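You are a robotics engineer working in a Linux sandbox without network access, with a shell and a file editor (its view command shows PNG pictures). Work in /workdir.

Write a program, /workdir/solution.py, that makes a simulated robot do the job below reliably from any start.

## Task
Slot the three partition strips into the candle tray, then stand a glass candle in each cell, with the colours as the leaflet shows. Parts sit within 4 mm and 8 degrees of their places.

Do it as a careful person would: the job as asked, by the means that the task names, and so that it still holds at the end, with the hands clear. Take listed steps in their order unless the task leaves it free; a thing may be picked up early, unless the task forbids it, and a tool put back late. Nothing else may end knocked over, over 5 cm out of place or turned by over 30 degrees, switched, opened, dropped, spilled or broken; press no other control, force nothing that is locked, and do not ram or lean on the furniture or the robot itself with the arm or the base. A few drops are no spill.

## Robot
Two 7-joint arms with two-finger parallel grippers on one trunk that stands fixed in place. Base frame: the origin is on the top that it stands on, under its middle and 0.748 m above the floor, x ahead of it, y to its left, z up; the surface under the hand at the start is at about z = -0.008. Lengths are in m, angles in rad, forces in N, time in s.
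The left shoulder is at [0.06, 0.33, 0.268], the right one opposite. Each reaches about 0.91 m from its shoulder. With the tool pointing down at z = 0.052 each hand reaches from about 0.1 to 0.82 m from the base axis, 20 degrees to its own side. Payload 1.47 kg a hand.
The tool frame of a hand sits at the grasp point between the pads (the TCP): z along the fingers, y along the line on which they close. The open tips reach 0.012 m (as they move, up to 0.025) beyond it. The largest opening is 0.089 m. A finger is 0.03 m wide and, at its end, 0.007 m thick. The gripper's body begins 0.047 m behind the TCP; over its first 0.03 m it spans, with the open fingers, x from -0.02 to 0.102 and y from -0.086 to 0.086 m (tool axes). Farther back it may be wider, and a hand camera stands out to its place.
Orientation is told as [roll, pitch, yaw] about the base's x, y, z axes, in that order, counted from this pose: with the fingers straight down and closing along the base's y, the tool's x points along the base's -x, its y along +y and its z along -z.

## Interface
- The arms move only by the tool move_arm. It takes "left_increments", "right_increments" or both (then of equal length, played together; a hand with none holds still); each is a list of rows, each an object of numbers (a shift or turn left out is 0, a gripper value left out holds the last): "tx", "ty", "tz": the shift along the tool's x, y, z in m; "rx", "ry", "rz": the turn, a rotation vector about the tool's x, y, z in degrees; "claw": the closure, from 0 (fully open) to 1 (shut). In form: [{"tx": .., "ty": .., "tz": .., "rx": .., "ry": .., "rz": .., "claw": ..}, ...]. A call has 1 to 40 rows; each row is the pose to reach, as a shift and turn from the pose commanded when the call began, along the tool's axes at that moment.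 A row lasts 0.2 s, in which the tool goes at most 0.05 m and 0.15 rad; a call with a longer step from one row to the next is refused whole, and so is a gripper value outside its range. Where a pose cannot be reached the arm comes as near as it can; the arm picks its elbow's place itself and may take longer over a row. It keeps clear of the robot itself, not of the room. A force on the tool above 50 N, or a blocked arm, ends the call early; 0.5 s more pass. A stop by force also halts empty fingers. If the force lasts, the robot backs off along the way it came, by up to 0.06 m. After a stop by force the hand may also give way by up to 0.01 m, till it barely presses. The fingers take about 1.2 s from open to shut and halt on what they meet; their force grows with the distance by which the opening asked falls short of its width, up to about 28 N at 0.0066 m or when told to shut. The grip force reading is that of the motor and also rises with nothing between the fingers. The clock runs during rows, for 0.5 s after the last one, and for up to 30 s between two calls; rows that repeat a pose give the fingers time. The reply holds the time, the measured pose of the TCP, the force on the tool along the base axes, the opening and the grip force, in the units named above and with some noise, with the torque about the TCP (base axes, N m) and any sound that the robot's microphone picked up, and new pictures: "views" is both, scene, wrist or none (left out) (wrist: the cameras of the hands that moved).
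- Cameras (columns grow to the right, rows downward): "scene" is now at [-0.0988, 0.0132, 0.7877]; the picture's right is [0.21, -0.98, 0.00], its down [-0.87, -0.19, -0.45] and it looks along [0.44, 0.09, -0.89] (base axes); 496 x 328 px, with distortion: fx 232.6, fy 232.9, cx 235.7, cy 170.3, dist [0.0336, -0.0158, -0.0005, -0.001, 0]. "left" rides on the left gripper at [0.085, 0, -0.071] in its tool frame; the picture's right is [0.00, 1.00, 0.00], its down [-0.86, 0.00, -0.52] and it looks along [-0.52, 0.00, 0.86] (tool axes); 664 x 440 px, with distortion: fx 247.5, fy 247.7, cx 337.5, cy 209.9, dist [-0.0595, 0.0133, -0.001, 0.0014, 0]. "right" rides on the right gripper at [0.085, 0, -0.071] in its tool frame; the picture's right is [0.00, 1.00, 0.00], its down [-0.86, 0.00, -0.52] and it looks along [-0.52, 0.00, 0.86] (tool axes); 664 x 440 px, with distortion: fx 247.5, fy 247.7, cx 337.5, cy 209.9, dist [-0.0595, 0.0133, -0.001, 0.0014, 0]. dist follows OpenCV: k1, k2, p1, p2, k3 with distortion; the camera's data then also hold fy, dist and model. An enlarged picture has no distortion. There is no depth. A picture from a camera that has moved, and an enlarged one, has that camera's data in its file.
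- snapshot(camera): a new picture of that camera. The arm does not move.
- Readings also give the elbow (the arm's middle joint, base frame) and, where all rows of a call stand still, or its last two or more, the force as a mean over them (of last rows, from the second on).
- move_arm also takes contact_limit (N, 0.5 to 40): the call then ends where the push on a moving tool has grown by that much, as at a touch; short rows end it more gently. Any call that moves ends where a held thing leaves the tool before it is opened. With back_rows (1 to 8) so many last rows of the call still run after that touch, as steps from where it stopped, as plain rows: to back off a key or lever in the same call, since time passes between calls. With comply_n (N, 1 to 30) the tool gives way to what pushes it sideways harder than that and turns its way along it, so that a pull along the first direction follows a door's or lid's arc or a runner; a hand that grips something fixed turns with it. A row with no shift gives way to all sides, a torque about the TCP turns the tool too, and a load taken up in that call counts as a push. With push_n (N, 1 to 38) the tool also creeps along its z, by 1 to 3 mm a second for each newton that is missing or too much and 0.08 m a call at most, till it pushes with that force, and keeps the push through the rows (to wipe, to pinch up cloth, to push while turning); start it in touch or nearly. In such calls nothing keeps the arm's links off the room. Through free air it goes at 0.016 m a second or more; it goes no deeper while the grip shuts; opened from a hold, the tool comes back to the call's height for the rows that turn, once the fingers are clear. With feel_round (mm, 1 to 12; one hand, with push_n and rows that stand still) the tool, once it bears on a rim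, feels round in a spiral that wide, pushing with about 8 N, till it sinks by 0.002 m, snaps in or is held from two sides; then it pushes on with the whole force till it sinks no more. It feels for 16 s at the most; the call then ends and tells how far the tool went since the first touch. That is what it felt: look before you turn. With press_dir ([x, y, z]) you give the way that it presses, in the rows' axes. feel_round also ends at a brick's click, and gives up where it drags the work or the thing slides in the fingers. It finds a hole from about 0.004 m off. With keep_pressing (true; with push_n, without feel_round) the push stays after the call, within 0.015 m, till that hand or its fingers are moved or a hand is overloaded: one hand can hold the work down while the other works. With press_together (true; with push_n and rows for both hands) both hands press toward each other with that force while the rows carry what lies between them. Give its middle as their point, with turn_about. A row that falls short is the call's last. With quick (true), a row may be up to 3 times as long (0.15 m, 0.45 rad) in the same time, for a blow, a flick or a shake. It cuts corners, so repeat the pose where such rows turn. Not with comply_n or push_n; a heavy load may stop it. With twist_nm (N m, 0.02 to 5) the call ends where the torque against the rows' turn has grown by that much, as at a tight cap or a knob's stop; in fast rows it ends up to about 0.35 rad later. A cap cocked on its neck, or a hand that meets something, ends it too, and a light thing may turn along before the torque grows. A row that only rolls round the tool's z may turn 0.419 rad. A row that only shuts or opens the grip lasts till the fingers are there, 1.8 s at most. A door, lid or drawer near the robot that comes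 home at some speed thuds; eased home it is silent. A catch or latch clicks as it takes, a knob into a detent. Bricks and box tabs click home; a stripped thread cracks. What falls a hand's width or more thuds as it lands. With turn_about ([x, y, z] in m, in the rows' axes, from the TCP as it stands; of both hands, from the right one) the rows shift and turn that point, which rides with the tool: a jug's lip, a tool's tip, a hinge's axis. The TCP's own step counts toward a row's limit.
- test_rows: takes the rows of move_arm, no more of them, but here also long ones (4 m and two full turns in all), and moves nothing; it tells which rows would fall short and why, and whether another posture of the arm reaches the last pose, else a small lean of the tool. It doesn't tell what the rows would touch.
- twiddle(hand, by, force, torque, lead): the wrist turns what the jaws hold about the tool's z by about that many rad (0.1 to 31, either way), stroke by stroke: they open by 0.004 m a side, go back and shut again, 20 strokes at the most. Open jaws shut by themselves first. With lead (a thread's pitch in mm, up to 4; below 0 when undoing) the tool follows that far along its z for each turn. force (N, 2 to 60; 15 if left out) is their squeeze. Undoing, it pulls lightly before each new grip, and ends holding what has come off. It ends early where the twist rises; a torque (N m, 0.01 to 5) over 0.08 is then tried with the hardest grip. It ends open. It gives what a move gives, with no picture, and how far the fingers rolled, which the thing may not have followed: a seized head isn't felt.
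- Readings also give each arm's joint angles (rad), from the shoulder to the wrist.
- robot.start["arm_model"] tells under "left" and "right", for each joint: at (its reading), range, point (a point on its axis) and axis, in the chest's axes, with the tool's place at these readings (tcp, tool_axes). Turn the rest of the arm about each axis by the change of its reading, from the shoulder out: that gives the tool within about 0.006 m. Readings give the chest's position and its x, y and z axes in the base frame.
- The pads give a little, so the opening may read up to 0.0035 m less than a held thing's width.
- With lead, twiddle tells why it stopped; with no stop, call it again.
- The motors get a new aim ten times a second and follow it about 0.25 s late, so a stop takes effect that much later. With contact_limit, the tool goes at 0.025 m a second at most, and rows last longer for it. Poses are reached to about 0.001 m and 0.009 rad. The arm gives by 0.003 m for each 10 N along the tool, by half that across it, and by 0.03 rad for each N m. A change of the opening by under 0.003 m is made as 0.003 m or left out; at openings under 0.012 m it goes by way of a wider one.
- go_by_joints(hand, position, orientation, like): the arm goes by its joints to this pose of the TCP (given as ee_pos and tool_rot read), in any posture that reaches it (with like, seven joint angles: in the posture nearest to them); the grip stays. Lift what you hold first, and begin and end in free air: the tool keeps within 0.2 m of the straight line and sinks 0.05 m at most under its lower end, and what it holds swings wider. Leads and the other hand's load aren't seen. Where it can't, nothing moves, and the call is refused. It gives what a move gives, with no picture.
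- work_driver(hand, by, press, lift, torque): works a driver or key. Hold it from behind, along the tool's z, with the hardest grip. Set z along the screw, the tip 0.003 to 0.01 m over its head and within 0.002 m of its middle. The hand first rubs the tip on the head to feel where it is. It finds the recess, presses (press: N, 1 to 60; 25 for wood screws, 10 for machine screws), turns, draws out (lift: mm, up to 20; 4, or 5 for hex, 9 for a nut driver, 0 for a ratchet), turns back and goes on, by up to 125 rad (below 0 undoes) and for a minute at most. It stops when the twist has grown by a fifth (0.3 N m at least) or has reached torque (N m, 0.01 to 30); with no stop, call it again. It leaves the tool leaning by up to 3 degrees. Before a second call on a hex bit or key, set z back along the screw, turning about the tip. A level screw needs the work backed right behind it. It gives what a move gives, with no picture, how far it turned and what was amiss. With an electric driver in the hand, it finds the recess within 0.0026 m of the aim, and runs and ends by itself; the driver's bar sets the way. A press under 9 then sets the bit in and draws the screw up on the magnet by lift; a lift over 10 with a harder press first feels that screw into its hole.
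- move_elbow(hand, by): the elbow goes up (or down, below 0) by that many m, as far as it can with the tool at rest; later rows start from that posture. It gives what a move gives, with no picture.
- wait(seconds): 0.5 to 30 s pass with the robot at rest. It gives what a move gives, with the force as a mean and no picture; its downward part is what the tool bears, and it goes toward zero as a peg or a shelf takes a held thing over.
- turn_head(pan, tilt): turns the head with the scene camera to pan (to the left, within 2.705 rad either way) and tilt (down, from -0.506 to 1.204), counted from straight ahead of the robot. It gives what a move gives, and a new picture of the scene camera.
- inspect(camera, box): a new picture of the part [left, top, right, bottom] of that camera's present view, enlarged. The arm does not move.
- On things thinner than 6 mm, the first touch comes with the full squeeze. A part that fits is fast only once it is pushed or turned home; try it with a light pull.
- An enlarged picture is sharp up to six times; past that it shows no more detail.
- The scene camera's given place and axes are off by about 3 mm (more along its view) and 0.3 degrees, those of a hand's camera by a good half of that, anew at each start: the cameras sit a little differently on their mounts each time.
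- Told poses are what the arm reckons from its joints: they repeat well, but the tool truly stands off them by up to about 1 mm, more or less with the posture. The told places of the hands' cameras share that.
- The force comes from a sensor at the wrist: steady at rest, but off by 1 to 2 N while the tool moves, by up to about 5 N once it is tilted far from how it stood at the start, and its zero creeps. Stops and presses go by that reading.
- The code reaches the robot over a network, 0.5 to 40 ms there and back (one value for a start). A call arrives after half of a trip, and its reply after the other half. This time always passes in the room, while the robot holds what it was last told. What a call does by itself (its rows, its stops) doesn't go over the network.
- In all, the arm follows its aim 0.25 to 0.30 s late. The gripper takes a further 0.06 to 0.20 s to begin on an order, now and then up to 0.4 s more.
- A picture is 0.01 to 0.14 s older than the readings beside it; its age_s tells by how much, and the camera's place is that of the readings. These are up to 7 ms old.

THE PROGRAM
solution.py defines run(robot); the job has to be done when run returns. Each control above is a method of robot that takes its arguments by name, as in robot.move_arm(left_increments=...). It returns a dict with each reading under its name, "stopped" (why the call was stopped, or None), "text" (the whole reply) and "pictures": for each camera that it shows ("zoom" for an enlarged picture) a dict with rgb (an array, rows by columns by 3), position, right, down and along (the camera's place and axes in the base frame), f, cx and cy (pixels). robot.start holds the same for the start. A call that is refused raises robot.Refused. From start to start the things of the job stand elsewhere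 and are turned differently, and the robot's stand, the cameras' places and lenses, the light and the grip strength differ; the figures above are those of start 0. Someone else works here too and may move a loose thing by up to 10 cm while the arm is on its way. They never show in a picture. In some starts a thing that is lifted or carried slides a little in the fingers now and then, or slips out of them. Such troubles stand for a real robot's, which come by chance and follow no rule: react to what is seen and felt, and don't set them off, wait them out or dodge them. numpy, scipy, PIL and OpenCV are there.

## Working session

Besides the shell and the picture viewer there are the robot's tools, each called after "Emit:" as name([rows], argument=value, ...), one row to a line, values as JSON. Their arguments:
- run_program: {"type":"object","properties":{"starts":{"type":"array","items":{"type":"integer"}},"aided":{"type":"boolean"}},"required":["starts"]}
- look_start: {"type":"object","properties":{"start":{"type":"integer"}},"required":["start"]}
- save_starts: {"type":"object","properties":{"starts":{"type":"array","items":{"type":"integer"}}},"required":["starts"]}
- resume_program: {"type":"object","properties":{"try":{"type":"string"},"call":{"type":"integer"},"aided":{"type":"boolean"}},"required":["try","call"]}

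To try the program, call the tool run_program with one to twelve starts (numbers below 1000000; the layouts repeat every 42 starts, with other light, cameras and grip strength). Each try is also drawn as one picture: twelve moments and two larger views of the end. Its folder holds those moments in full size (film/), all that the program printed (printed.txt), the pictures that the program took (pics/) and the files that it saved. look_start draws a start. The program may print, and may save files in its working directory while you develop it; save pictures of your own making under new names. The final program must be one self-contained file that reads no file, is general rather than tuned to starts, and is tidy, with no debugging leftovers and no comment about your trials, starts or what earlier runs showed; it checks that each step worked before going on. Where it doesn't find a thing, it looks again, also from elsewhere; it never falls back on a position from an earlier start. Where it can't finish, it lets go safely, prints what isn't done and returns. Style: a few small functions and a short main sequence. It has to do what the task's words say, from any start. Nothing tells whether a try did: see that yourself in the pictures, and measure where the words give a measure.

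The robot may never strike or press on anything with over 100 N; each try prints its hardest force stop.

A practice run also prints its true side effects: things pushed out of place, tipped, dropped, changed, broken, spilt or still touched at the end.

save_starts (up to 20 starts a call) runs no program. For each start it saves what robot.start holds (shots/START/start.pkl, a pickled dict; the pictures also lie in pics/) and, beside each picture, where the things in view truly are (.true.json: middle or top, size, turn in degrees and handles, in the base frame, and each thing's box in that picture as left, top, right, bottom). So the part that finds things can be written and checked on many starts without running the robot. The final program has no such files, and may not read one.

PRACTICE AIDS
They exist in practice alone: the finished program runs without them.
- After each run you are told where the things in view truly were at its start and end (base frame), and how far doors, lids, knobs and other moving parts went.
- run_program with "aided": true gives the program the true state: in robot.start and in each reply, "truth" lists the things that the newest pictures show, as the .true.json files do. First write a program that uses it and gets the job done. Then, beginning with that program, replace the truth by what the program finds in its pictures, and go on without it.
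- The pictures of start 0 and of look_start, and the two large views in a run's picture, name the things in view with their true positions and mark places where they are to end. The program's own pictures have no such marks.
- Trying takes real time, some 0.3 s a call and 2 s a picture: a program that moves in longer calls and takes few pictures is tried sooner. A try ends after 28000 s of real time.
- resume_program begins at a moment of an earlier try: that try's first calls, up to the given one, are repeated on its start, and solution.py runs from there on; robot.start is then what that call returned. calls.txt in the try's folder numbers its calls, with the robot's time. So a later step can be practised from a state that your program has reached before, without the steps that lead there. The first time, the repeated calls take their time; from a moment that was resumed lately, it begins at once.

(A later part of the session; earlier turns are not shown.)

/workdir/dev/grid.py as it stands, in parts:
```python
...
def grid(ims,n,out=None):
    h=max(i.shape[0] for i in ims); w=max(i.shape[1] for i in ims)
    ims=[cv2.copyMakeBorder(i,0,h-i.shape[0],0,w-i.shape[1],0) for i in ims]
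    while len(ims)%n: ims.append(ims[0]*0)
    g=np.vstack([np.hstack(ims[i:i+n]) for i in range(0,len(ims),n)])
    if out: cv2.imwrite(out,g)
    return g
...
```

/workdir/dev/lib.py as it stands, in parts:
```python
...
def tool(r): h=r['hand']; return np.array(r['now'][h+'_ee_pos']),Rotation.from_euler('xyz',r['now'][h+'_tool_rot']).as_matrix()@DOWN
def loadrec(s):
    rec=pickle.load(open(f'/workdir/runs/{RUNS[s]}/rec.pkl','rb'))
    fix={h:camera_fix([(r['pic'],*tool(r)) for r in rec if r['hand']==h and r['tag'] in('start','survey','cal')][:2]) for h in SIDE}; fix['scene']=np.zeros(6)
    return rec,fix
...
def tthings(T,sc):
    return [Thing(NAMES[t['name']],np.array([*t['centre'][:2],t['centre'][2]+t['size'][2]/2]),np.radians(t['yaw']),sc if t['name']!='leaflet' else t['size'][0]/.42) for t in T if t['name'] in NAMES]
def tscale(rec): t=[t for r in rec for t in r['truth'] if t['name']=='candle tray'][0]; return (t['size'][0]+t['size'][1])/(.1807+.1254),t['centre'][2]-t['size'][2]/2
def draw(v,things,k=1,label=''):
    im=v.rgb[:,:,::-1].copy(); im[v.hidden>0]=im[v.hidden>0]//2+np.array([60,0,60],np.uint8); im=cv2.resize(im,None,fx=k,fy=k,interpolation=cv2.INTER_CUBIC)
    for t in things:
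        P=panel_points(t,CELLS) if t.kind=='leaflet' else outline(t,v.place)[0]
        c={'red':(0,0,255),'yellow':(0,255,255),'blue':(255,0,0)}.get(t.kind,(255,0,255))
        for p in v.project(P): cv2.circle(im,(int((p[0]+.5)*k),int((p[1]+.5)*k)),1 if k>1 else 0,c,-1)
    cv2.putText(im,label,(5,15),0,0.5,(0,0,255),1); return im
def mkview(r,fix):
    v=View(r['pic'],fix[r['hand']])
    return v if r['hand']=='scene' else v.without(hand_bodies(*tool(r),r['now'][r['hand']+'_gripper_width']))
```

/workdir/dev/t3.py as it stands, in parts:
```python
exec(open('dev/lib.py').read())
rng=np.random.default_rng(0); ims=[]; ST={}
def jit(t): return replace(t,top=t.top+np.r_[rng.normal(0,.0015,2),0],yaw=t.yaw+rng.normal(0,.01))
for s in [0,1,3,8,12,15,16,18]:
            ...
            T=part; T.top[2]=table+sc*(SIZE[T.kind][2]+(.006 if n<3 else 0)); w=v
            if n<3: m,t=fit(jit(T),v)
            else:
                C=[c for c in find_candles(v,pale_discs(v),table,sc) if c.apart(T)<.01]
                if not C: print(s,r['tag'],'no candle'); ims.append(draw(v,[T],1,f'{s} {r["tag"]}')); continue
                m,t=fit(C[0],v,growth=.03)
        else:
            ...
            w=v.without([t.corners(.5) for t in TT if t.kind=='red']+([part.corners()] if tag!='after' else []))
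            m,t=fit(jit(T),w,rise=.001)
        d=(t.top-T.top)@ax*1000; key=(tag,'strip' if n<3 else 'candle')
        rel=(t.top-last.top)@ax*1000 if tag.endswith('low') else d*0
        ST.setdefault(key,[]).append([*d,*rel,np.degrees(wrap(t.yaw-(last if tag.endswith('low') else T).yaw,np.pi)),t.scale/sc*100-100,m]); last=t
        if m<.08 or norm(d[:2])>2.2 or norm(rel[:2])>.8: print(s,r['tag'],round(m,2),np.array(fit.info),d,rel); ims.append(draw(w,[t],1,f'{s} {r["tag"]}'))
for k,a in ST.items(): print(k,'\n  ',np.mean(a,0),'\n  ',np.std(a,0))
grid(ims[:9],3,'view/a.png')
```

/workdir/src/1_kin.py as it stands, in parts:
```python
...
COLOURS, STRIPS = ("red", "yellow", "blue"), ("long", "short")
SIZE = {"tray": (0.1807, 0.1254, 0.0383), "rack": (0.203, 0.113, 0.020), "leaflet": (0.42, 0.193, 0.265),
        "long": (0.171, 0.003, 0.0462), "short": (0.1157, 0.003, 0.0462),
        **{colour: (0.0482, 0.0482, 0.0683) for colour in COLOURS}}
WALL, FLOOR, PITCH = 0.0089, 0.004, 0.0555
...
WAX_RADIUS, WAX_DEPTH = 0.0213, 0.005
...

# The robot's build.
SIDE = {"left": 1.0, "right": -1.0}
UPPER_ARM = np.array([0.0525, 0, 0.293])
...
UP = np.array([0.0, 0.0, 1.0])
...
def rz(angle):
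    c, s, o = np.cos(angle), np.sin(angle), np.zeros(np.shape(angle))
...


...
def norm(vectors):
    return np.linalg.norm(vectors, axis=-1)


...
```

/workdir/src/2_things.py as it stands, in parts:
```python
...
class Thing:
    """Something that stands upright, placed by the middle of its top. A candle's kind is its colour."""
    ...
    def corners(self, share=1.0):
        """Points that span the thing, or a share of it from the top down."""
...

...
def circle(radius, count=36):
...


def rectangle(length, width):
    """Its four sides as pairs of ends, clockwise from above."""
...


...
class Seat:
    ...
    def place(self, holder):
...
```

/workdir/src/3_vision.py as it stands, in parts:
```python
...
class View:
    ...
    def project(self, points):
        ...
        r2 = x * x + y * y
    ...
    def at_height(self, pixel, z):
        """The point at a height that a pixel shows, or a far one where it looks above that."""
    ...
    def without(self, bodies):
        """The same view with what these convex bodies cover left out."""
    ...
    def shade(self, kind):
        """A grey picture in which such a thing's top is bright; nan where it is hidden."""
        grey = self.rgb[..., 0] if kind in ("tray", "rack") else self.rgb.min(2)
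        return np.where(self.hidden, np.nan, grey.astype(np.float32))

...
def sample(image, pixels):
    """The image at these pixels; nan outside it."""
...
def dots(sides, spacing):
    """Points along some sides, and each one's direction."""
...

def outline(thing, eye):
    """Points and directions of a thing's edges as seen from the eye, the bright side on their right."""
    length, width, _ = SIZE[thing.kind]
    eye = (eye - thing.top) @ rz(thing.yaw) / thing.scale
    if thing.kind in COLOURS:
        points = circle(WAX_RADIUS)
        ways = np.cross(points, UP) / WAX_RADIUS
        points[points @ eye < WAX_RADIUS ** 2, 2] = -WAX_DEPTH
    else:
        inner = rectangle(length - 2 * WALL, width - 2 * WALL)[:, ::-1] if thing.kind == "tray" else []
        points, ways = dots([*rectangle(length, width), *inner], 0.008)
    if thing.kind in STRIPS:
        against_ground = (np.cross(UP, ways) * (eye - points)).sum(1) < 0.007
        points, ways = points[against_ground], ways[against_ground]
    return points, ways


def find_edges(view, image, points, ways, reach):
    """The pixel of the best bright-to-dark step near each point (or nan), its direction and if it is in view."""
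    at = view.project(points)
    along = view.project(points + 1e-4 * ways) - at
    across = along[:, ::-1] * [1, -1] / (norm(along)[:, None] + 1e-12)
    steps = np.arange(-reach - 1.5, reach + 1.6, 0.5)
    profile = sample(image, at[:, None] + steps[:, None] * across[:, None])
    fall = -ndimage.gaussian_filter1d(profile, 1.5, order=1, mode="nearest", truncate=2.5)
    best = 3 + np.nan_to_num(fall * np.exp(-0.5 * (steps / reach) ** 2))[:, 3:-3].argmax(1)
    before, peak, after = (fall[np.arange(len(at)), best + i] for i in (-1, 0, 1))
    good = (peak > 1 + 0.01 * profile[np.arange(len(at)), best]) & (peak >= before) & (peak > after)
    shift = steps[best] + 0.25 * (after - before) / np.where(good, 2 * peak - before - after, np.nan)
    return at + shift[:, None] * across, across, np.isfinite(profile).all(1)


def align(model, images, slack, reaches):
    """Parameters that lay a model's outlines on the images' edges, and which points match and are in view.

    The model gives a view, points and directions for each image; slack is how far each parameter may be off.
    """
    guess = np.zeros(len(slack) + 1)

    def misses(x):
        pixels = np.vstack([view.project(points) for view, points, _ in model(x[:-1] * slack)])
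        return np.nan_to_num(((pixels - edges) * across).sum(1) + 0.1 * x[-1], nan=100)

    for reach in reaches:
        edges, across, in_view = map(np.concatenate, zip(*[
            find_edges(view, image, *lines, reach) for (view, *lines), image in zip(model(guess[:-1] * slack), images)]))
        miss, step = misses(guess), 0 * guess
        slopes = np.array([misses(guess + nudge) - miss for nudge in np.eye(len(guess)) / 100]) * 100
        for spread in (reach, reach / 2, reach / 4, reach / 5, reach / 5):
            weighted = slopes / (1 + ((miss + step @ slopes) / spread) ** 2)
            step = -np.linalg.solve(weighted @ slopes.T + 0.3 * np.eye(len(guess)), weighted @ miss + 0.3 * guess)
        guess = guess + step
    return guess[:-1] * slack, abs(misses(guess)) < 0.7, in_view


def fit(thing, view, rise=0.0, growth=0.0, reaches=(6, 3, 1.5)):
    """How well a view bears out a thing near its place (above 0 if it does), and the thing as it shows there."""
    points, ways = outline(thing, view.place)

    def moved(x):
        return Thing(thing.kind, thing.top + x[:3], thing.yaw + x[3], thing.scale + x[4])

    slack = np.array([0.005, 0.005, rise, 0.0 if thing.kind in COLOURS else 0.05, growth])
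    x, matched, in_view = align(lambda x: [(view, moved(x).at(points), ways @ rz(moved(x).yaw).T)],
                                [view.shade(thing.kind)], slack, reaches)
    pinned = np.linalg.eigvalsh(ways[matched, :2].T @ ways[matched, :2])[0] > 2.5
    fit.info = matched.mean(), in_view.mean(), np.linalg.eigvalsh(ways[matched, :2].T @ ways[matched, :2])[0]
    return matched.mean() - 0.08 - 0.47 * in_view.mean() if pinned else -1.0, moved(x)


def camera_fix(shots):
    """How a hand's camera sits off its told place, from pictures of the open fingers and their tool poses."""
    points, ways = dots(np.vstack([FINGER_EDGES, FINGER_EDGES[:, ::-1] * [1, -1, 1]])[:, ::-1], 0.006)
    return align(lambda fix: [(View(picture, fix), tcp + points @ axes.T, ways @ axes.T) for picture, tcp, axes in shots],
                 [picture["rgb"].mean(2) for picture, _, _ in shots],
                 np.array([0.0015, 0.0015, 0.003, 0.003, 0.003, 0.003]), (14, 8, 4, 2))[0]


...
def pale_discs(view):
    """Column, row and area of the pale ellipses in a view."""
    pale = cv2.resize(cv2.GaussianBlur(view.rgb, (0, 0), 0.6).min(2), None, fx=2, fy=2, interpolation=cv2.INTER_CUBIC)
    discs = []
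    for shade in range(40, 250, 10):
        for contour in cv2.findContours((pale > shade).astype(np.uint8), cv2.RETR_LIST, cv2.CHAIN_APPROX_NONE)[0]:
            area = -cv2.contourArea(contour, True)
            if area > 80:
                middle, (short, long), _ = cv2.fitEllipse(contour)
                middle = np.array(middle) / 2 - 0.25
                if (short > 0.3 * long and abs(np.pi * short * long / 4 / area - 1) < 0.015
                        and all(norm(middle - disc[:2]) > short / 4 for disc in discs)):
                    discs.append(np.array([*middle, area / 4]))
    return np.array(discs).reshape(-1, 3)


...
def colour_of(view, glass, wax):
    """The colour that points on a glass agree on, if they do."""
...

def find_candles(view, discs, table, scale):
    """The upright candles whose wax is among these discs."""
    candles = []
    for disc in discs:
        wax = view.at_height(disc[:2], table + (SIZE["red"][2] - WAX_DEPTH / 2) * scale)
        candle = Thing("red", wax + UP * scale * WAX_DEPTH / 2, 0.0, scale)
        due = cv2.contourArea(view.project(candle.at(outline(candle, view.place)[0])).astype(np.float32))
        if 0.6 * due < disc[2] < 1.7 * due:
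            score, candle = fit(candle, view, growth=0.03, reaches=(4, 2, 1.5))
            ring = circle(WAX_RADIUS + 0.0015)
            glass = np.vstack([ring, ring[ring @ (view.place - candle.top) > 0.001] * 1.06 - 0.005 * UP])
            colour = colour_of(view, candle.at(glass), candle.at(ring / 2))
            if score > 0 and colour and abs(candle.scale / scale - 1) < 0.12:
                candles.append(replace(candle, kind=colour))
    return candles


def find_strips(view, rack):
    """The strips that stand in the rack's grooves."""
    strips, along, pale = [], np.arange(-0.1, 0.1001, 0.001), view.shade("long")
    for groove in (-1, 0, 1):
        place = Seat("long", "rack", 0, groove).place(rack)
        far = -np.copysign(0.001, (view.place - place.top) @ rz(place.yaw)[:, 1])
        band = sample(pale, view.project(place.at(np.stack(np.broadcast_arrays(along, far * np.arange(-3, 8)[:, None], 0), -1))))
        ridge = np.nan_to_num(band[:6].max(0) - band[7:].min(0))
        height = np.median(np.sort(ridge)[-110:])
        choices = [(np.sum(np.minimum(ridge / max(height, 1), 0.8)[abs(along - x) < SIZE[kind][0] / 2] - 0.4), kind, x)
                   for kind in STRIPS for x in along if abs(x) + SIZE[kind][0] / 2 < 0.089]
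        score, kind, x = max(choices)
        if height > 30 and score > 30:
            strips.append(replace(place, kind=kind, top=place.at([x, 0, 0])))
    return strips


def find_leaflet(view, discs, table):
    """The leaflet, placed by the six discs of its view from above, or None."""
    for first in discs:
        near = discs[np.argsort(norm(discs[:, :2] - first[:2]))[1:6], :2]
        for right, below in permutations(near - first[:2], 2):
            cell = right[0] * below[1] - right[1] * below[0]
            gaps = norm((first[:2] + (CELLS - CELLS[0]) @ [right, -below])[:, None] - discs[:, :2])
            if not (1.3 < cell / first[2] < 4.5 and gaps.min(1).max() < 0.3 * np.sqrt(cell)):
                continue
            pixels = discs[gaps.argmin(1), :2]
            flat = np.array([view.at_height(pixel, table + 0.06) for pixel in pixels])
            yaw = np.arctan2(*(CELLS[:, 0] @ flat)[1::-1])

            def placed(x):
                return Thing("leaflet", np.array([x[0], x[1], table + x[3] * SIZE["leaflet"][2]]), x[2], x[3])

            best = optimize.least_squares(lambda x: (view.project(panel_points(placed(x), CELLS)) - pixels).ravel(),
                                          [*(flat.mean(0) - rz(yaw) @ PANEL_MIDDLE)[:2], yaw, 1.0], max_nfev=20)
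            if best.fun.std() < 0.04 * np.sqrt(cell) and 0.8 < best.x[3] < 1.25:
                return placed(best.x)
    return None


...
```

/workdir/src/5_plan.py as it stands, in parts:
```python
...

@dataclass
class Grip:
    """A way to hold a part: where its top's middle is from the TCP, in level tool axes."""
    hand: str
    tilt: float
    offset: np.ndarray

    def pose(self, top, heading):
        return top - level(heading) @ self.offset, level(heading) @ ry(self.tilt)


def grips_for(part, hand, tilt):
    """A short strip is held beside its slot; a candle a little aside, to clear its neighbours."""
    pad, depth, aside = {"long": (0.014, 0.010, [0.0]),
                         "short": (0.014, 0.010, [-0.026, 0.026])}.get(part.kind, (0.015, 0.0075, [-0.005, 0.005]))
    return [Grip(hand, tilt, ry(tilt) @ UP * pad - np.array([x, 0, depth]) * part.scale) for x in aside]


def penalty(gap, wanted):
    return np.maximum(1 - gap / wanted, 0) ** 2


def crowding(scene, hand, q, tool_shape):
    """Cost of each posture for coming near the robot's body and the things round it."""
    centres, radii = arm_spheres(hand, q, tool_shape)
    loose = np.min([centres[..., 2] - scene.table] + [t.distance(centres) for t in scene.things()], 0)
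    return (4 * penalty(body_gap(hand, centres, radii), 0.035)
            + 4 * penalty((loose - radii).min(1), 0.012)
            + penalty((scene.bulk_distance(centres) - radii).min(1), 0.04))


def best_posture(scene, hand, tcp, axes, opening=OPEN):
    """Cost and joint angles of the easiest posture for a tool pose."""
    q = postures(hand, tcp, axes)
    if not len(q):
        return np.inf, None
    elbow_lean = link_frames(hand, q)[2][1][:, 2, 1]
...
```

View /workdir/view/a.png

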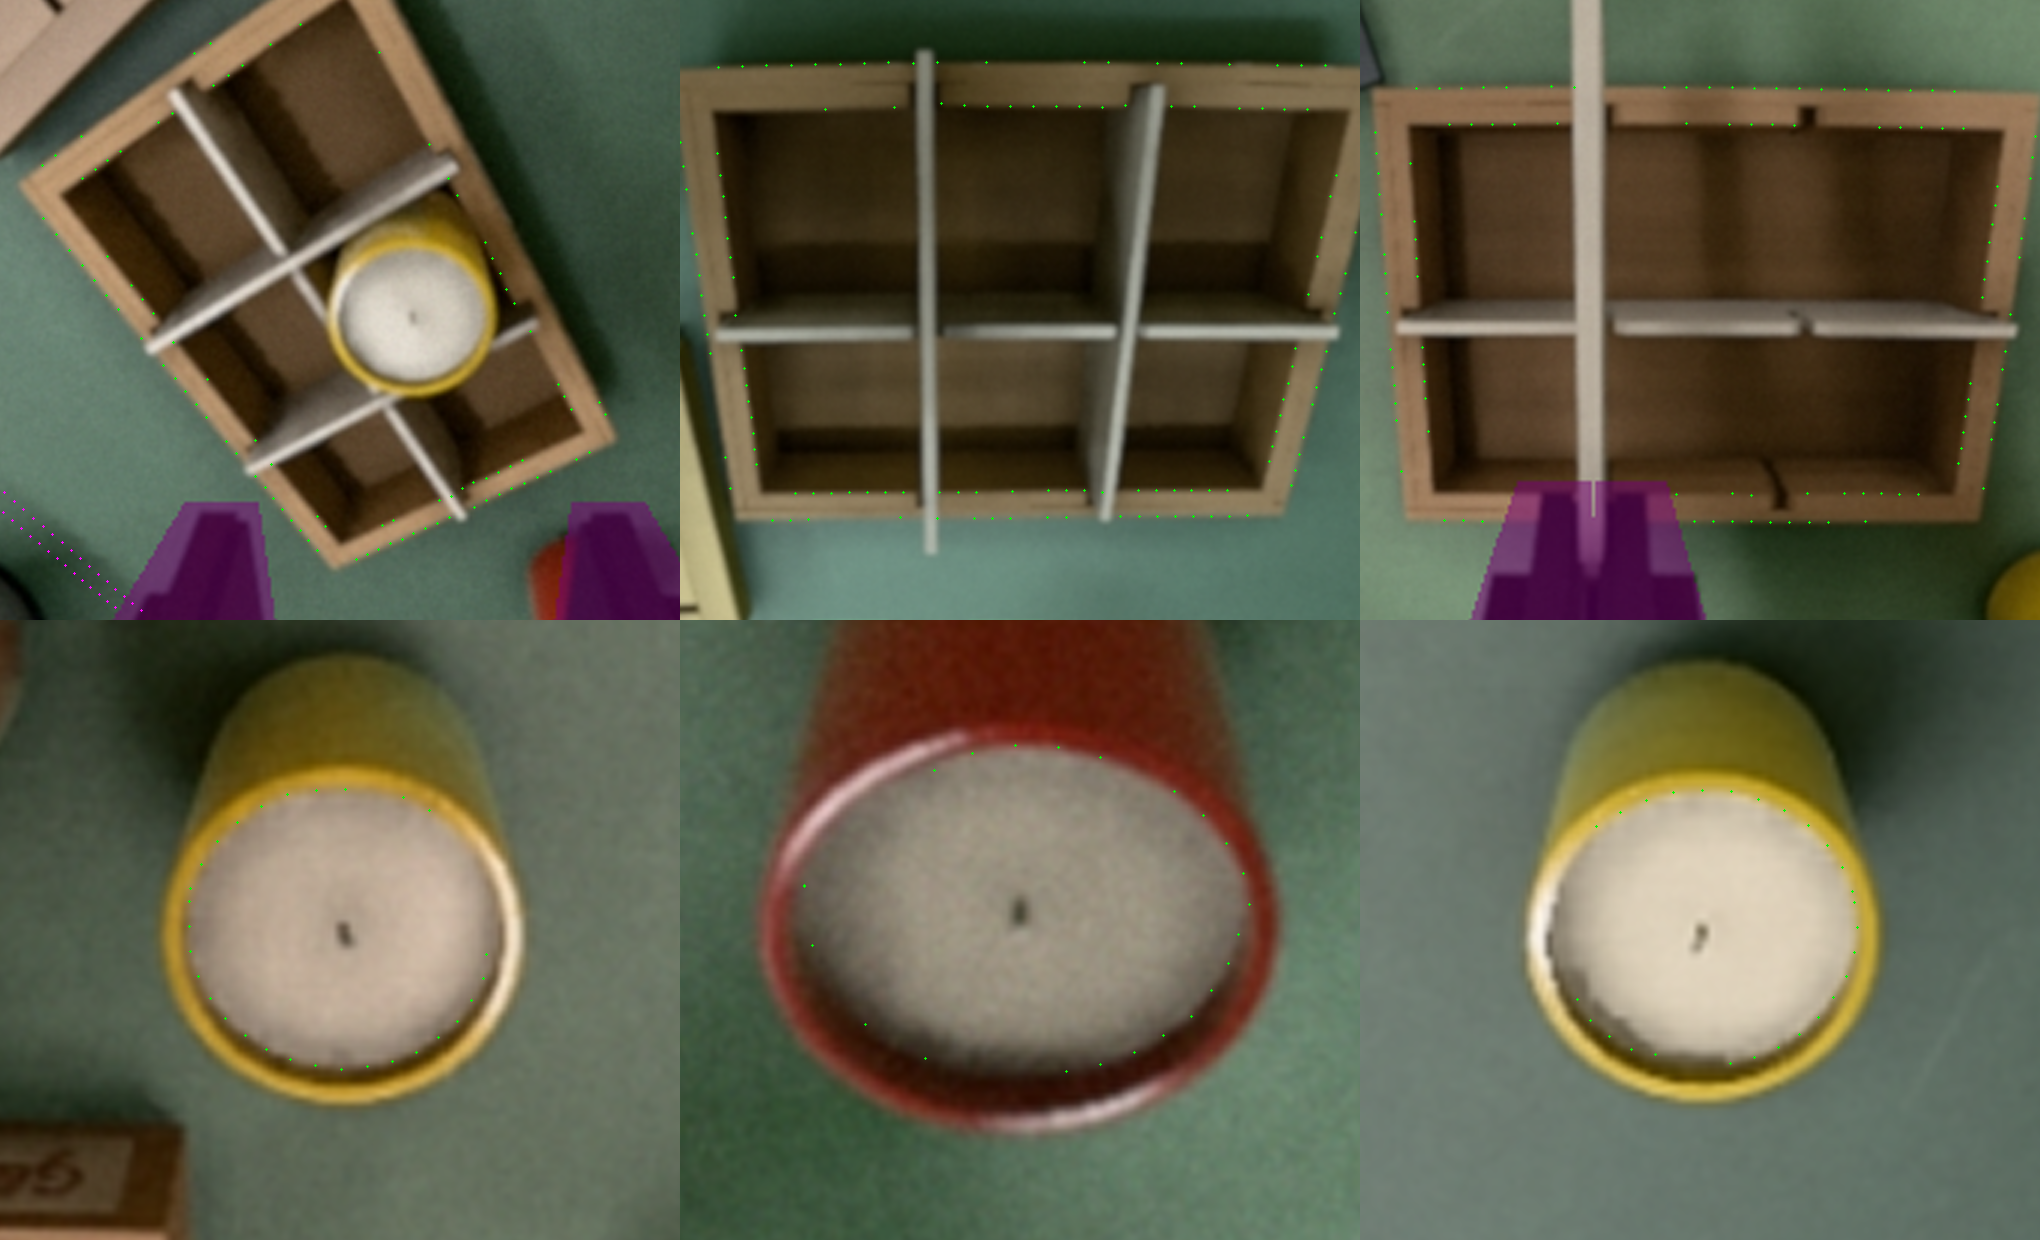

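```bash
cd /workdir && python3 - <<'E'
s=open('src/3_vision.py').read()
s=s.replace('''        grey = self.rgb[..., 0] if kind in ("tray", "rack") else self.rgb.min(2)
        return np.where(self.hidden, np.nan, grey.astype(np.float32))''','''        return np.where(self.hidden, np.nan, self.rgb @ np.array(TINT[kind], np.float32))''')
a=s.index('def outline('); b=s.index('def align(')
s=s[:a]+'''def outline(thing, eye):
    """Points and directions of the edges of a thing's top, the bright side on their right."""
    length, width, _ = SIZE[thing.kind]
    if thing.kind in COLOURS:
        return np.vstack([circle(width / 2), circle(WAX_RADIUS)]), np.cross(np.vstack([circle(1), -circle(1)]), UP)
    inner = rectangle(length - 2 * WALL, width - 2 * WALL)[:, ::-1] if thing.kind == "tray" else []
    points, ways = dots([*rectangle(length, width), *inner], 0.008)
    if thing.kind in STRIPS:
        crisp = (np.cross(UP, ways) * ((eye - thing.at(points)) @ rz(thing.yaw))).sum(1) < 0.007
        return points[crisp], ways[crisp]
    return points, ways


def find_edges(view, image, points, ways, reach):
    """The pixel of the best bright-to-dark step near each point (or nan), its direction and if it is in view."""
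    at = view.project(points)
    along = view.project(points + 0.001 * ways) - at
    across = along[:, ::-1] * [1, -1] / (norm(along)[:, None] + 1e-12)
    steps = np.arange(-reach - 1.5, reach + 1.6, 0.5)
    profile = np.mean([sample(image, (at + aside * along)[:, None] + steps[:, None] * across[:, None])
                       for aside in (-1, 0, 1)], 0)
    fall = -ndimage.gaussian_filter1d(profile, 2, order=1, mode="nearest", truncate=2)
    best = 3 + np.nan_to_num(fall * np.exp(-0.5 * (steps / reach) ** 2))[:, 3:-3].argmax(1)
    for _ in range(2):
        best += np.nan_to_num([fall[np.arange(len(at)), best + i] for i in (-1, 0, 1)]).argmax(0) - 1
    before, peak, after = (fall[np.arange(len(at)), best + i] for i in (-1, 0, 1))
    good = (peak > 1.2) & (peak >= before) & (peak > after)
    shift = steps[best] + 0.25 * (after - before) / np.where(good, 2 * peak - before - after, np.nan)
    return at + shift[:, None] * across, across, np.isfinite(profile).all(1)


'''+s[b:]
s=s.replace("+ 0.1 * x[-1], nan","+ 0.25 * x[-1], nan")
s=s.replace("def fit(thing, view, rise=0.0, growth=0.0, reaches=(6, 3, 1.5)):","def fit(thing, view, rise=0.0, growth=0.0):")
s=s.replace('''    x, matched, in_view = align(''','''    reach = np.clip(0.007 * view.lens[0, 0] / norm(thing.top - view.place), 4, 16)
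    x, matched, in_view = align(''').replace("[view.shade(thing.kind)], slack, reaches)","[view.shade(thing.kind)], slack, (reach, reach, reach / 2, 2))")
a=s.index('def find_candles('); b=s.index('def find_strips(')
s=s[:a]+'''def glass_colour(candle, view):
    ring = circle(WAX_RADIUS + 0.0015)
    flank = ring[ring @ (view.place - candle.top) > 0.001] * 1.06 - 0.005 * UP
    return colour_of(view, candle.top + candle.scale * np.vstack([ring, flank]), candle.top + ring / 2)


def find_candles(view, discs, table, scale):
    """The upright candles whose wax is among these discs."""
    candles = []
    for disc in discs:
        wax = view.at_height(disc[:2], table + (SIZE["red"][2] - WAX_DEPTH / 2) * scale)
        due = cv2.contourArea(view.project(wax + circle(WAX_RADIUS * scale)).astype(np.float32))
        candle = Thing("red", wax + UP * scale * WAX_DEPTH / 2, 0.0, scale)
        if 0.55 * due < disc[2] < 1.7 * due and (colour := glass_colour(candle, view)):
            candles.append(replace(candle, kind=colour))
    return candles


'''+s[b:]
s=s.replace("/ area - 1) < 0.015","/ area - 1) < 0.025")
open('src/3_vision.py','w').write(s)
s=open('src/1_kin.py').read()
s=s.replace('''
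# The robot's build.''','''
# Mixes of red, green and blue in which each thing's top stands out.
TINT = {"tray": (2, -1, 0), "rack": (2, -1, -0.5), "long": (0, 0, 1), "short": (0, 0, 1),
        "red": (1.5, -1.3, 0), "yellow": (1, 0.2, -1), "blue": (-1.3, 0, 1.5)}

# The robot's build.''')
open('src/1_kin.py','w').write(s)
s=open('dev/t3.py').read()
s=s.replace("""                if not C: print(s,r['tag'],'no candle'); ims.append(draw(v,[T],1,f'{s} {r["tag"]}')); continue
                m,t=fit(C[0],v,growth=.03)""","""                if not C and tag=='pickhover': print(s,r['tag'],'no candle')
                m,t=fit(jit(replace(T,kind=glass_colour(T,v))),v,rise=.001)""")
s=s.replace("if m<.08 or norm(d[:2])>2.2 or norm(rel[:2])>.8:","if norm(rel)>50: ST[key].pop()\n        elif m<.04 or norm(rel[:2])>.8:").replace("print(k,'\\n  ',np.mean(a,0),'\\n  ',np.std(a,0))","print(k,np.mean(a,0)[[0,1,2,3,4,5,8]],np.std(a,0)[[0,1,2,3,4,5,8]])")
open('dev/t3.py','w').write(s)
s=open('dev/lib.py').read().replace("else outline(t,v.place)[0]","else t.at(outline(t,v.place)[0])"); open('dev/lib.py','w').write(s)
E
python3 dev/t3.py | tail -50
```

```text
1 7 placelow 0.04 [ 0.26  0.31 17.  ] [0.19 0.89 1.25] [ 0.01  0.06 -0.37]
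1 8 placehover 0.04 [ 0.24  0.27 13.  ] [-0.35 -0.02  1.54] [-0. -0.  0.]
1 8 placelow -0.03 [0.14 0.18 4.  ] [-0.5  -0.18  1.37] [-0.16 -0.16 -0.18]
1 8 after 0.04 [ 0.26  0.29 13.  ] [0.44 0.23 2.11] [0. 0. 0.]
3 0 picklow 0.45 [ 1.  1. 10.] [ 0.78 -0.4  -0.  ] [-12.39   0.13   0.03]
3 1 picklow 0.45 [ 1.  1. 10.] [ 1.3  -0.38 -0.  ] [ 0.76 -0.39 -0.  ]
3 2 picklow 0.3 [0.85 1.   5.  ] [-7.12  0.24 -0.01] [-7.56 -0.28 -0.01]
3 3 picklow 0.33 [ 0.88  1.   29.08] [-0.02  0.12  1.37] [-0.95  0.05  0.8 ]
3 5 placelow 0.07 [ 0.34  0.42 22.  ] [ 1.19 -2.39 -1.65] [ 0.75 -0.33 -0.58]
3 8 placehover -0.07 [ 0.23  0.47 17.  ] [0.33 1.26 0.07] [0. 0. 0.]
3 8 placelow -0.04 [ 0.25  0.44 22.  ] [ 1.13  1.44 -0.25] [ 0.8   0.18 -0.32]
3 8 after -0.02 [ 0.27  0.43 22.  ] [ 1.85  2.68 -0.67] [ 0.  0. -0.]
8 7 placelow -0.11 [ 0.21  0.51 16.  ] [ 1.07 -0.69 -0.59] [ 1.83  0.13 -1.21]
8 8 picklow 0.38 [ 0.93  1.   32.36] [-0.78 -0.65  0.01] [-0.57  0.75  0.04]
8 8 placehover 0.04 [ 0.24  0.26 11.  ] [ 0.15 -0.86  0.3 ] [ 0. -0.  0.]
8 8 placelow -0.02 [0.14 0.17 3.  ] [ 0.1  -0.85 -0.23] [-0.06  0.   -0.54]
8 8 after 0.04 [ 0.24  0.27 11.  ] [ 0.09 -0.62  0.31] [ 0. -0.  0.]
12 1 picklow 0.45 [1. 1. 5.] [-3.07 -0.65  0.  ] [-2.45  0.52  0.  ]
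12 2 placelow 0.34 [ 0.84  0.9  74.  ] [ 0.3   0.02 -0.09] [ 0.78  0.38 -0.04]
12 3 picklow 0.33 [ 0.88  1.   29.25] [ 1.41 -0.4   0.73] [-0.69  0.42  0.21]
12 5 placelow -1.0 [0.44 0.47 2.  ] [ 0.64 -0.35  0.31] [ 0.02  0.49 -0.18]
12 6 pickhover no candle
12 7 placelow -0.18 [ 0.14  0.51 12.  ] [ 2.47 -0.72 -0.52] [ 2.62 -0.28 -0.58]
12 7 after -0.16 [ 0.16  0.52 11.  ] [ 2.81  0.67 -1.02] [ 0.  0. -0.]
12 8 placelow -0.02 [0.14 0.17 3.  ] [ 0.25 -0.62  0.38] [-0.01 -0.15 -0.2 ]
12 8 after 0.04 [ 0.23  0.24 11.  ] [ 0.11 -0.22  0.32] [ 0. -0.  0.]
15 0 picklow 0.45 [ 1.  1. 10.] [ 0.3  -0.08  0.  ] [0.8  0.16 0.  ]
16 3 picklow 0.34 [ 0.89  1.   29.16] [-0.55  0.52  0.35] [-1.03  0.19  0.29]
16 5 picklow 0.41 [ 0.96  1.   33.06] [-0.26  0.55  0.41] [-1.18 -0.06  0.79]
16 7 placelow 0.03 [ 0.36  0.53 20.  ] [ 4.05  3.86 -1.15] [ 4.26  3.95 -1.68]
16 8 placehover 0.04 [ 0.22  0.22 12.  ] [ 0.27 -0.58  0.81] [ 0. -0.  0.]
16 8 placelow -1.0 [0.12 0.12 1.  ] [ 0.01 -0.69  0.04] [-0.25 -0.12 -0.77]
16 8 after -0.01 [0.13 0.13 4.  ] [ 0.21 -0.36  0.23] [ 0. -0.  0.]
18 7 picklow 0.44 [ 0.99  1.   35.  ] [-0.38  0.11  1.27] [-0.8   0.1   0.61]
18 8 placelow 0.03 [ 0.34  0.49 28.  ] [3.59 3.53 0.05] [ 0.59  0.9  -0.42]
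18 8 after 0.03 [ 0.32  0.45 23.  ] [3.32 2.62 0.34] [0. 0. 0.]
('pickhover', 'strip') [ 0.57 -0.01 -0.02  0.    0.    0.    0.43] [2.68 0.61 0.08 0.   0.   0.   0.04]
('picklow', 'strip') [-0.4   0.1  -0.01 -0.97  0.11  0.01  0.4 ] [1.62 0.61 0.06 2.86 0.21 0.02 0.07]
('placehover', 'strip') [-0.01 -0.21  0.61  0.    0.    0.    0.37] [0.35 0.62 0.61 0.   0.   0.   0.03]
('placelow', 'strip') [ 0.01 -0.15  0.47  0.01  0.07 -0.14  0.31] [0.37 0.55 0.56 0.26 0.23 0.19 0.04]
('after', 'strip') [-0.02 -0.17  0.64  0.    0.    0.    0.37] [0.43 0.39 0.5  0.   0.   0.   0.03]
('pickhover', 'candle') [ 0.3  -0.16  0.68  0.    0.    0.    0.42] [0.56 0.49 0.53 0.   0.   0.   0.03]
('picklow', 'candle') [-0.08 -0.11  0.76 -0.37  0.06  0.07  0.38] [0.5  0.43 0.48 0.31 0.2  0.4  0.05]
('placehover', 'candle') [ 0.1  -0.1   0.74  0.    0.    0.    0.16] [0.68 0.77 0.61 0.   0.   0.   0.08]
('placelow', 'candle') [ 0.36 -0.01  0.47  0.25  0.09 -0.27  0.05] [1.02 1.06 0.72 0.83 0.65 0.35 0.26]
('after', 'candle') [0.52 0.   0.65 0.   0.   0.   0.17] [1.09 1.06 0.74 0.   0.   0.   0.12]
```

```bash
cd /workdir && python3 - <<'E'
s=open('src/3_vision.py').read()
a=s.index('def fit('); b=s.index('def camera_fix(')
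s=s[:a]+'''@dataclass
class Sighting:
    """A thing as a view shows it. It agrees with the view if the score is above 0."""
    thing: Thing
    score: float
    pinned: bool

    def __bool__(self):
        return bool(self.pinned and self.score > 0.03)


def fit(thing, view, rise=0.0, growth=0.0):
    """Lays a thing's outline on the edges near it; rise and growth tell how unsure its height and scale are."""
    points, ways = outline(thing, view.place)

    def moved(x):
        return Thing(thing.kind, thing.top + x[:3], thing.yaw + x[3], thing.scale + x[4])

    slack = np.array([0.004, 0.004, rise, 0.0 if thing.kind in COLOURS else 0.04, growth])
    x, matched, in_view = align(lambda x: [(view, moved(x).at(points), ways @ rz(moved(x).yaw).T)],
                                [view.shade(thing.kind)], slack, (5, 4, 3, 2))
    return Sighting(moved(x), matched.mean() - 0.6 * in_view.mean(),
                    np.linalg.eigvalsh(ways[matched, :2].T @ ways[matched, :2])[0] > 2.5)


def track(thing, view, rise=0.001, growth=0.0):
    """The best fit of a thing that may be some millimetres off its place."""
    best = fit(thing, view, rise, growth)
    for shift in circle(0.005, 6) if best.score < 0.25 else []:
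        trial = fit(replace(thing, top=thing.top + shift), view, rise, growth)
        if trial.score > best.score + 0.015:
            best = trial
    return best


'''+s[b:]
open('src/3_vision.py','w').write(s)
s=open('dev/t3.py').read()
s=s.replace("if n<3: m,t=fit(jit(T),v)","""if n<3:
                if n==0: RK=Thing('rack',np.r_[min([t for t in TT if t.kind=='short'],key=T.apart).top[:2],table+.02*sc],T.yaw,sc)
                R=track(jit(RK),v); F=find_strips(v,R.thing)
                if len(F)!=3-n or R.score<.12: print(s,r['tag'],'rack',round(R.score,2),R.pinned,[f.kind for f in F])
                S=fit(min(F,key=T.apart),v)""")
s=s.replace("m,t=fit(jit(replace","S=track(jit(replace").replace("m,t=fit(jit(T),w","S=track(jit(T),w").replace("        d=(t.top-T.top)","        m,t=S.score,S.thing\n        d=(t.top-T.top)").replace("np.array(fit.info)","S.pinned").replace("m<.04 or norm(rel[:2])>.8","not S or norm(rel[:2])>1").replace("normal(0,.0015,2)","normal(0,.0025,2)")
open('dev/t3.py','w').write(s)
E
python3 dev/t3.py | tail -50
```

```text
0 0 picklow rack 0.19 True ['long']
0 2 picklow rack 0.25 True ['short', 'short']
1 0 picklow rack 0.19 True ['short']
1 2 picklow rack 0.25 True []Traceback (most recent call last):
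  File "/workdir/dev/t3.py", line 16, in <module>
    S=fit(min(F,key=T.apart),v)
          ~~~^^^^^^^^^^^^^^^
ValueError: min() iterable argument is empty
```

```bash
cd /workdir && python3 - <<'E'
s=open('dev/t3.py').read()
s=s.replace("if len(F)!=3-n or","if tag=='picklow': F=[last]\n                elif len(F)!=3-n or")
open('dev/t3.py','w').write(s)
s=open('src/3_vision.py').read()
s=s.replace("ridge = np.nan_to_num(band[:6].max(0) - band[7:].min(0))","ridge = np.nan_to_num(np.log((band[:6].max(0) + 15) / (band[7:].min(0) + 15)))")
s=s.replace("max(height, 1)","max(height, 0.01)").replace("if height > 30 and score > 30:","find_strips.log.append((round(float(height),2),int(score)))\n        if height > 0.22 and score > 30:")
s=s.replace("def find_leaflet(","find_strips.log=[]\ndef find_leaflet(")
open('src/3_vision.py','w').write(s)
E
echo 'print(sorted(find_strips.log))' >> dev/t3.py; python3 dev/t3.py | tail -50
```

```text
0 1 pickhover rack 0.3 True ['short', 'short', 'long']
1 1 pickhover rack 0.41 True ['short', 'short', 'short']
3 1 pickhover rack 0.29 True ['short', 'short', 'long']
3 8 placelow 0.13 True [ 3.08 -3.71  0.56] [ 3.46 -4.07  0.61]
3 8 after 0.0 True [ 2.15  2.73 -0.69] [ 0.  0. -0.]
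8 7 placelow 0.06 True [3.43 2.82 0.4 ] [ 4.19  3.63 -0.22]
12 1 picklow 0.4 True [-2.7  -0.65 -0.23] [-2.28  0.52  0.  ]
12 5 placelow 0.16 False [ 0.64 -0.35  0.31] [ 0.03  0.48 -0.18]
12 6 pickhover no candle
15 1 pickhover rack 0.38 True ['short', 'short', 'short']
16 1 pickhover rack 0.38 True ['short', 'short', 'long']
16 3 picklow 0.29 True [-0.54  0.52  0.34] [-1.01  0.19  0.27]
16 5 picklow 0.36 True [-0.27  0.55  0.42] [-1.18 -0.06  0.8 ]
16 8 placelow 0.05 False [-0.02 -0.65  0.04] [-0.29 -0.07 -0.77]
18 1 pickhover rack 0.3 True ['short', 'short', 'short']
18 2 pickhover rack 0.31 True ['short', 'long']
18 8 placelow 0.07 True [-0.46 -0.56  0.21] [-3.46 -3.19 -0.25]
('pickhover', 'strip') [ 0.01 -0.01  0.28  0.    0.    0.    0.4 ] [0.5  0.61 0.51 0.   0.   0.   0.01]
('picklow', 'strip') [-0.18  0.1   0.29 -0.19  0.11  0.01  0.36] [0.68 0.61 0.5  0.56 0.21 0.04 0.06]
('placehover', 'strip') [-0.01 -0.21  0.61  0.    0.    0.    0.33] [0.35 0.62 0.61 0.   0.   0.   0.02]
('placelow', 'strip') [ 0.01 -0.15  0.47  0.01  0.07 -0.14  0.29] [0.37 0.55 0.56 0.26 0.23 0.19 0.03]
('after', 'strip') [-0.02 -0.17  0.64  0.    0.    0.    0.33] [0.43 0.39 0.5  0.   0.   0.   0.02]
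('pickhover', 'candle') [ 0.3  -0.16  0.68  0.    0.    0.    0.37] [0.56 0.49 0.53 0.   0.   0.   0.03]
('picklow', 'candle') [-0.08 -0.11  0.76 -0.37  0.06  0.07  0.33] [0.5  0.43 0.48 0.31 0.2  0.4  0.05]
('placehover', 'candle') [ 0.08 -0.12  0.74  0.    0.    0.    0.17] [0.69 0.74 0.61 0.   0.   0.   0.06]
('placelow', 'candle') [ 0.19 -0.24  0.57  0.12 -0.12 -0.17  0.14] [0.86 0.93 0.62 1.02 1.   0.25 0.06]
('after', 'candle') [ 0.22 -0.1   0.72  0.    0.    0.    0.19] [0.77 0.82 0.65 0.   0.   0.   0.08]
[(-0.01, -928), (0.0, -1014), (0.0, -357), (0.0, -254), (0.0, -99), (0.0, -97), (0.01, -95), (0.03, -6), (0.03, 7), (0.03, 18), (0.03, 22), (0.03, 22), (0.04, 17), (0.04, 22), (0.04, 24), (0.04, 42), (0.05, 30), (0.05, 37), (0.06, -44), (0.06, 27), (0.06, 29), (0.06, 32), (0.07, 5), (0.07, 24), (0.07, 24), (0.09, -16), (0.1, 21), (0.1, 53), (0.12, 0), (0.12, 42), (0.13, 2), (0.13, 7), (0.13, 40), (0.14, 21), (0.14, 28), (0.17, 10), (0.18, 22), (0.18, 32), (0.19, 38), (0.25, 37), (0.27, 24), (0.29, 47), (0.31, 41), (0.34, 33), (0.35, 37), (0.35, 42), (0.39, 18), (0.39, 41), (0.41, 35), (0.43, 46), (0.44, 46), (0.47, 45), (0.49, 38), (0.5, 13), (0.51, 37), (0.51, 40), (0.52, 36), (0.53, 37), (0.56, 15), (0.56, 34), (0.58, 5), (0.59, 55), (0.6, 45), (0.63, 44), (0.63, 45), (0.67, 45), (0.67, 45), (0.68, 23), (0.69, 43), (0.69, 45), (0.71, 45), (0.71, 45), (0.73, 44), (0.74, 44), (0.76, 2), (0.76, 39), (0.76, 44), (0.77, 40), (0.78, 25), (0.79, 44), (0.8, 22), (0.81, 18), (0.81, 44), (0.83, 44), (0.85, 26), (0.85, 44), (0.86, 21), (0.86, 45), (0.88, 24), (0.88, 41), (0.89, 28), (0.89, 45), (0.9, 35), (0.91, 45), (0.93, 44), (0.94, 18), (0.95, 39), (0.95, 59), (0.97, 45), (0.98, 15), (0.99, 44), (1.0, 56), (1.03, 35), (1.04, 57), (1.08, 29), (1.08, 44), (1.09, 33), (1.09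, 33), (1.09, 44), (1.11, 44), (1.13, 44), (1.13, 46), (1.14, 43), (1.18, 43), (1.19, 35), (1.19, 38), (1.21, 31), (1.24, 61), (1.26, 44), (1.28, 35), (1.34, 37), (1.41, 38), (1.43, 43), (1.45, 43), (1.64, 39), (1.65, 39), (1.67, 43), (1.67, 62), (1.7, 31), (1.72, 21), (1.79, 36), (1.83, 31), (1.84, 40), (1.93, 54), (2.02, 39), (2.1, 37), (2.1, 40), (2.12, 40), (2.15, 55), (2.2, 34), (2.34, 54), (2.4, 55), (2.46, 31), (2.54, 38)]
```

```bash
cd /workdir && cat > dev/t4.py <<'E'
exec(open('dev/lib.py').read())
ims=[]
for s,tg in [(12,'1 picklow'),(3,'8 placelow'),(8,'7 placelow'),(18,'8 placehover')]:
    rec,fix=loadrec(s); sc,table=tscale(rec); r=[r for r in rec if r['tag']==tg][-1]
    v=mkview(r,fix); TT=tthings(r['truth'],sc); tcp,ax=tool(r)
    T=min([t for t in TT if (t.kind=='short' if 'pick' in tg else t.kind=='tray')],key=lambda t:norm((t.top-tcp)*[1,1,.2]))
    if T.kind=='tray': v=v.without([t.corners(.5 if t.top[2]<.1 else 1) for t in TT if t.kind=='red'])
    S=fit(T,v,rise=.001*(T.kind=='tray')); t=S.thing; print(S.score,(t.top-T.top)*1000); P,W=outline(t,v.place); e,a,iv=find_edges(v,v.shade(t.kind),t.at(P),W@rz(t.yaw).T,2)
    k=2; im=draw(v,[t],k)
    for p in e[np.isfinite(e[:,0])]: cv2.circle(im,(int((p[0]+.5)*k),int((p[1]+.5)*k)),1,(0,255,0),-1)
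    ims.append(im[:600,240:1100])
grid(ims,2,'view/a.png')
E
python3 dev/t4.py
```

```text
0.4 [0.45 2.4  0.  ]
-0.006666666666666654 [-1.68  0.43  0.77]
0.058888888888888935 [-0.95  0.44 -0.39]
0.07444444444444442 [ 3.88  0.39 -0.41]
```

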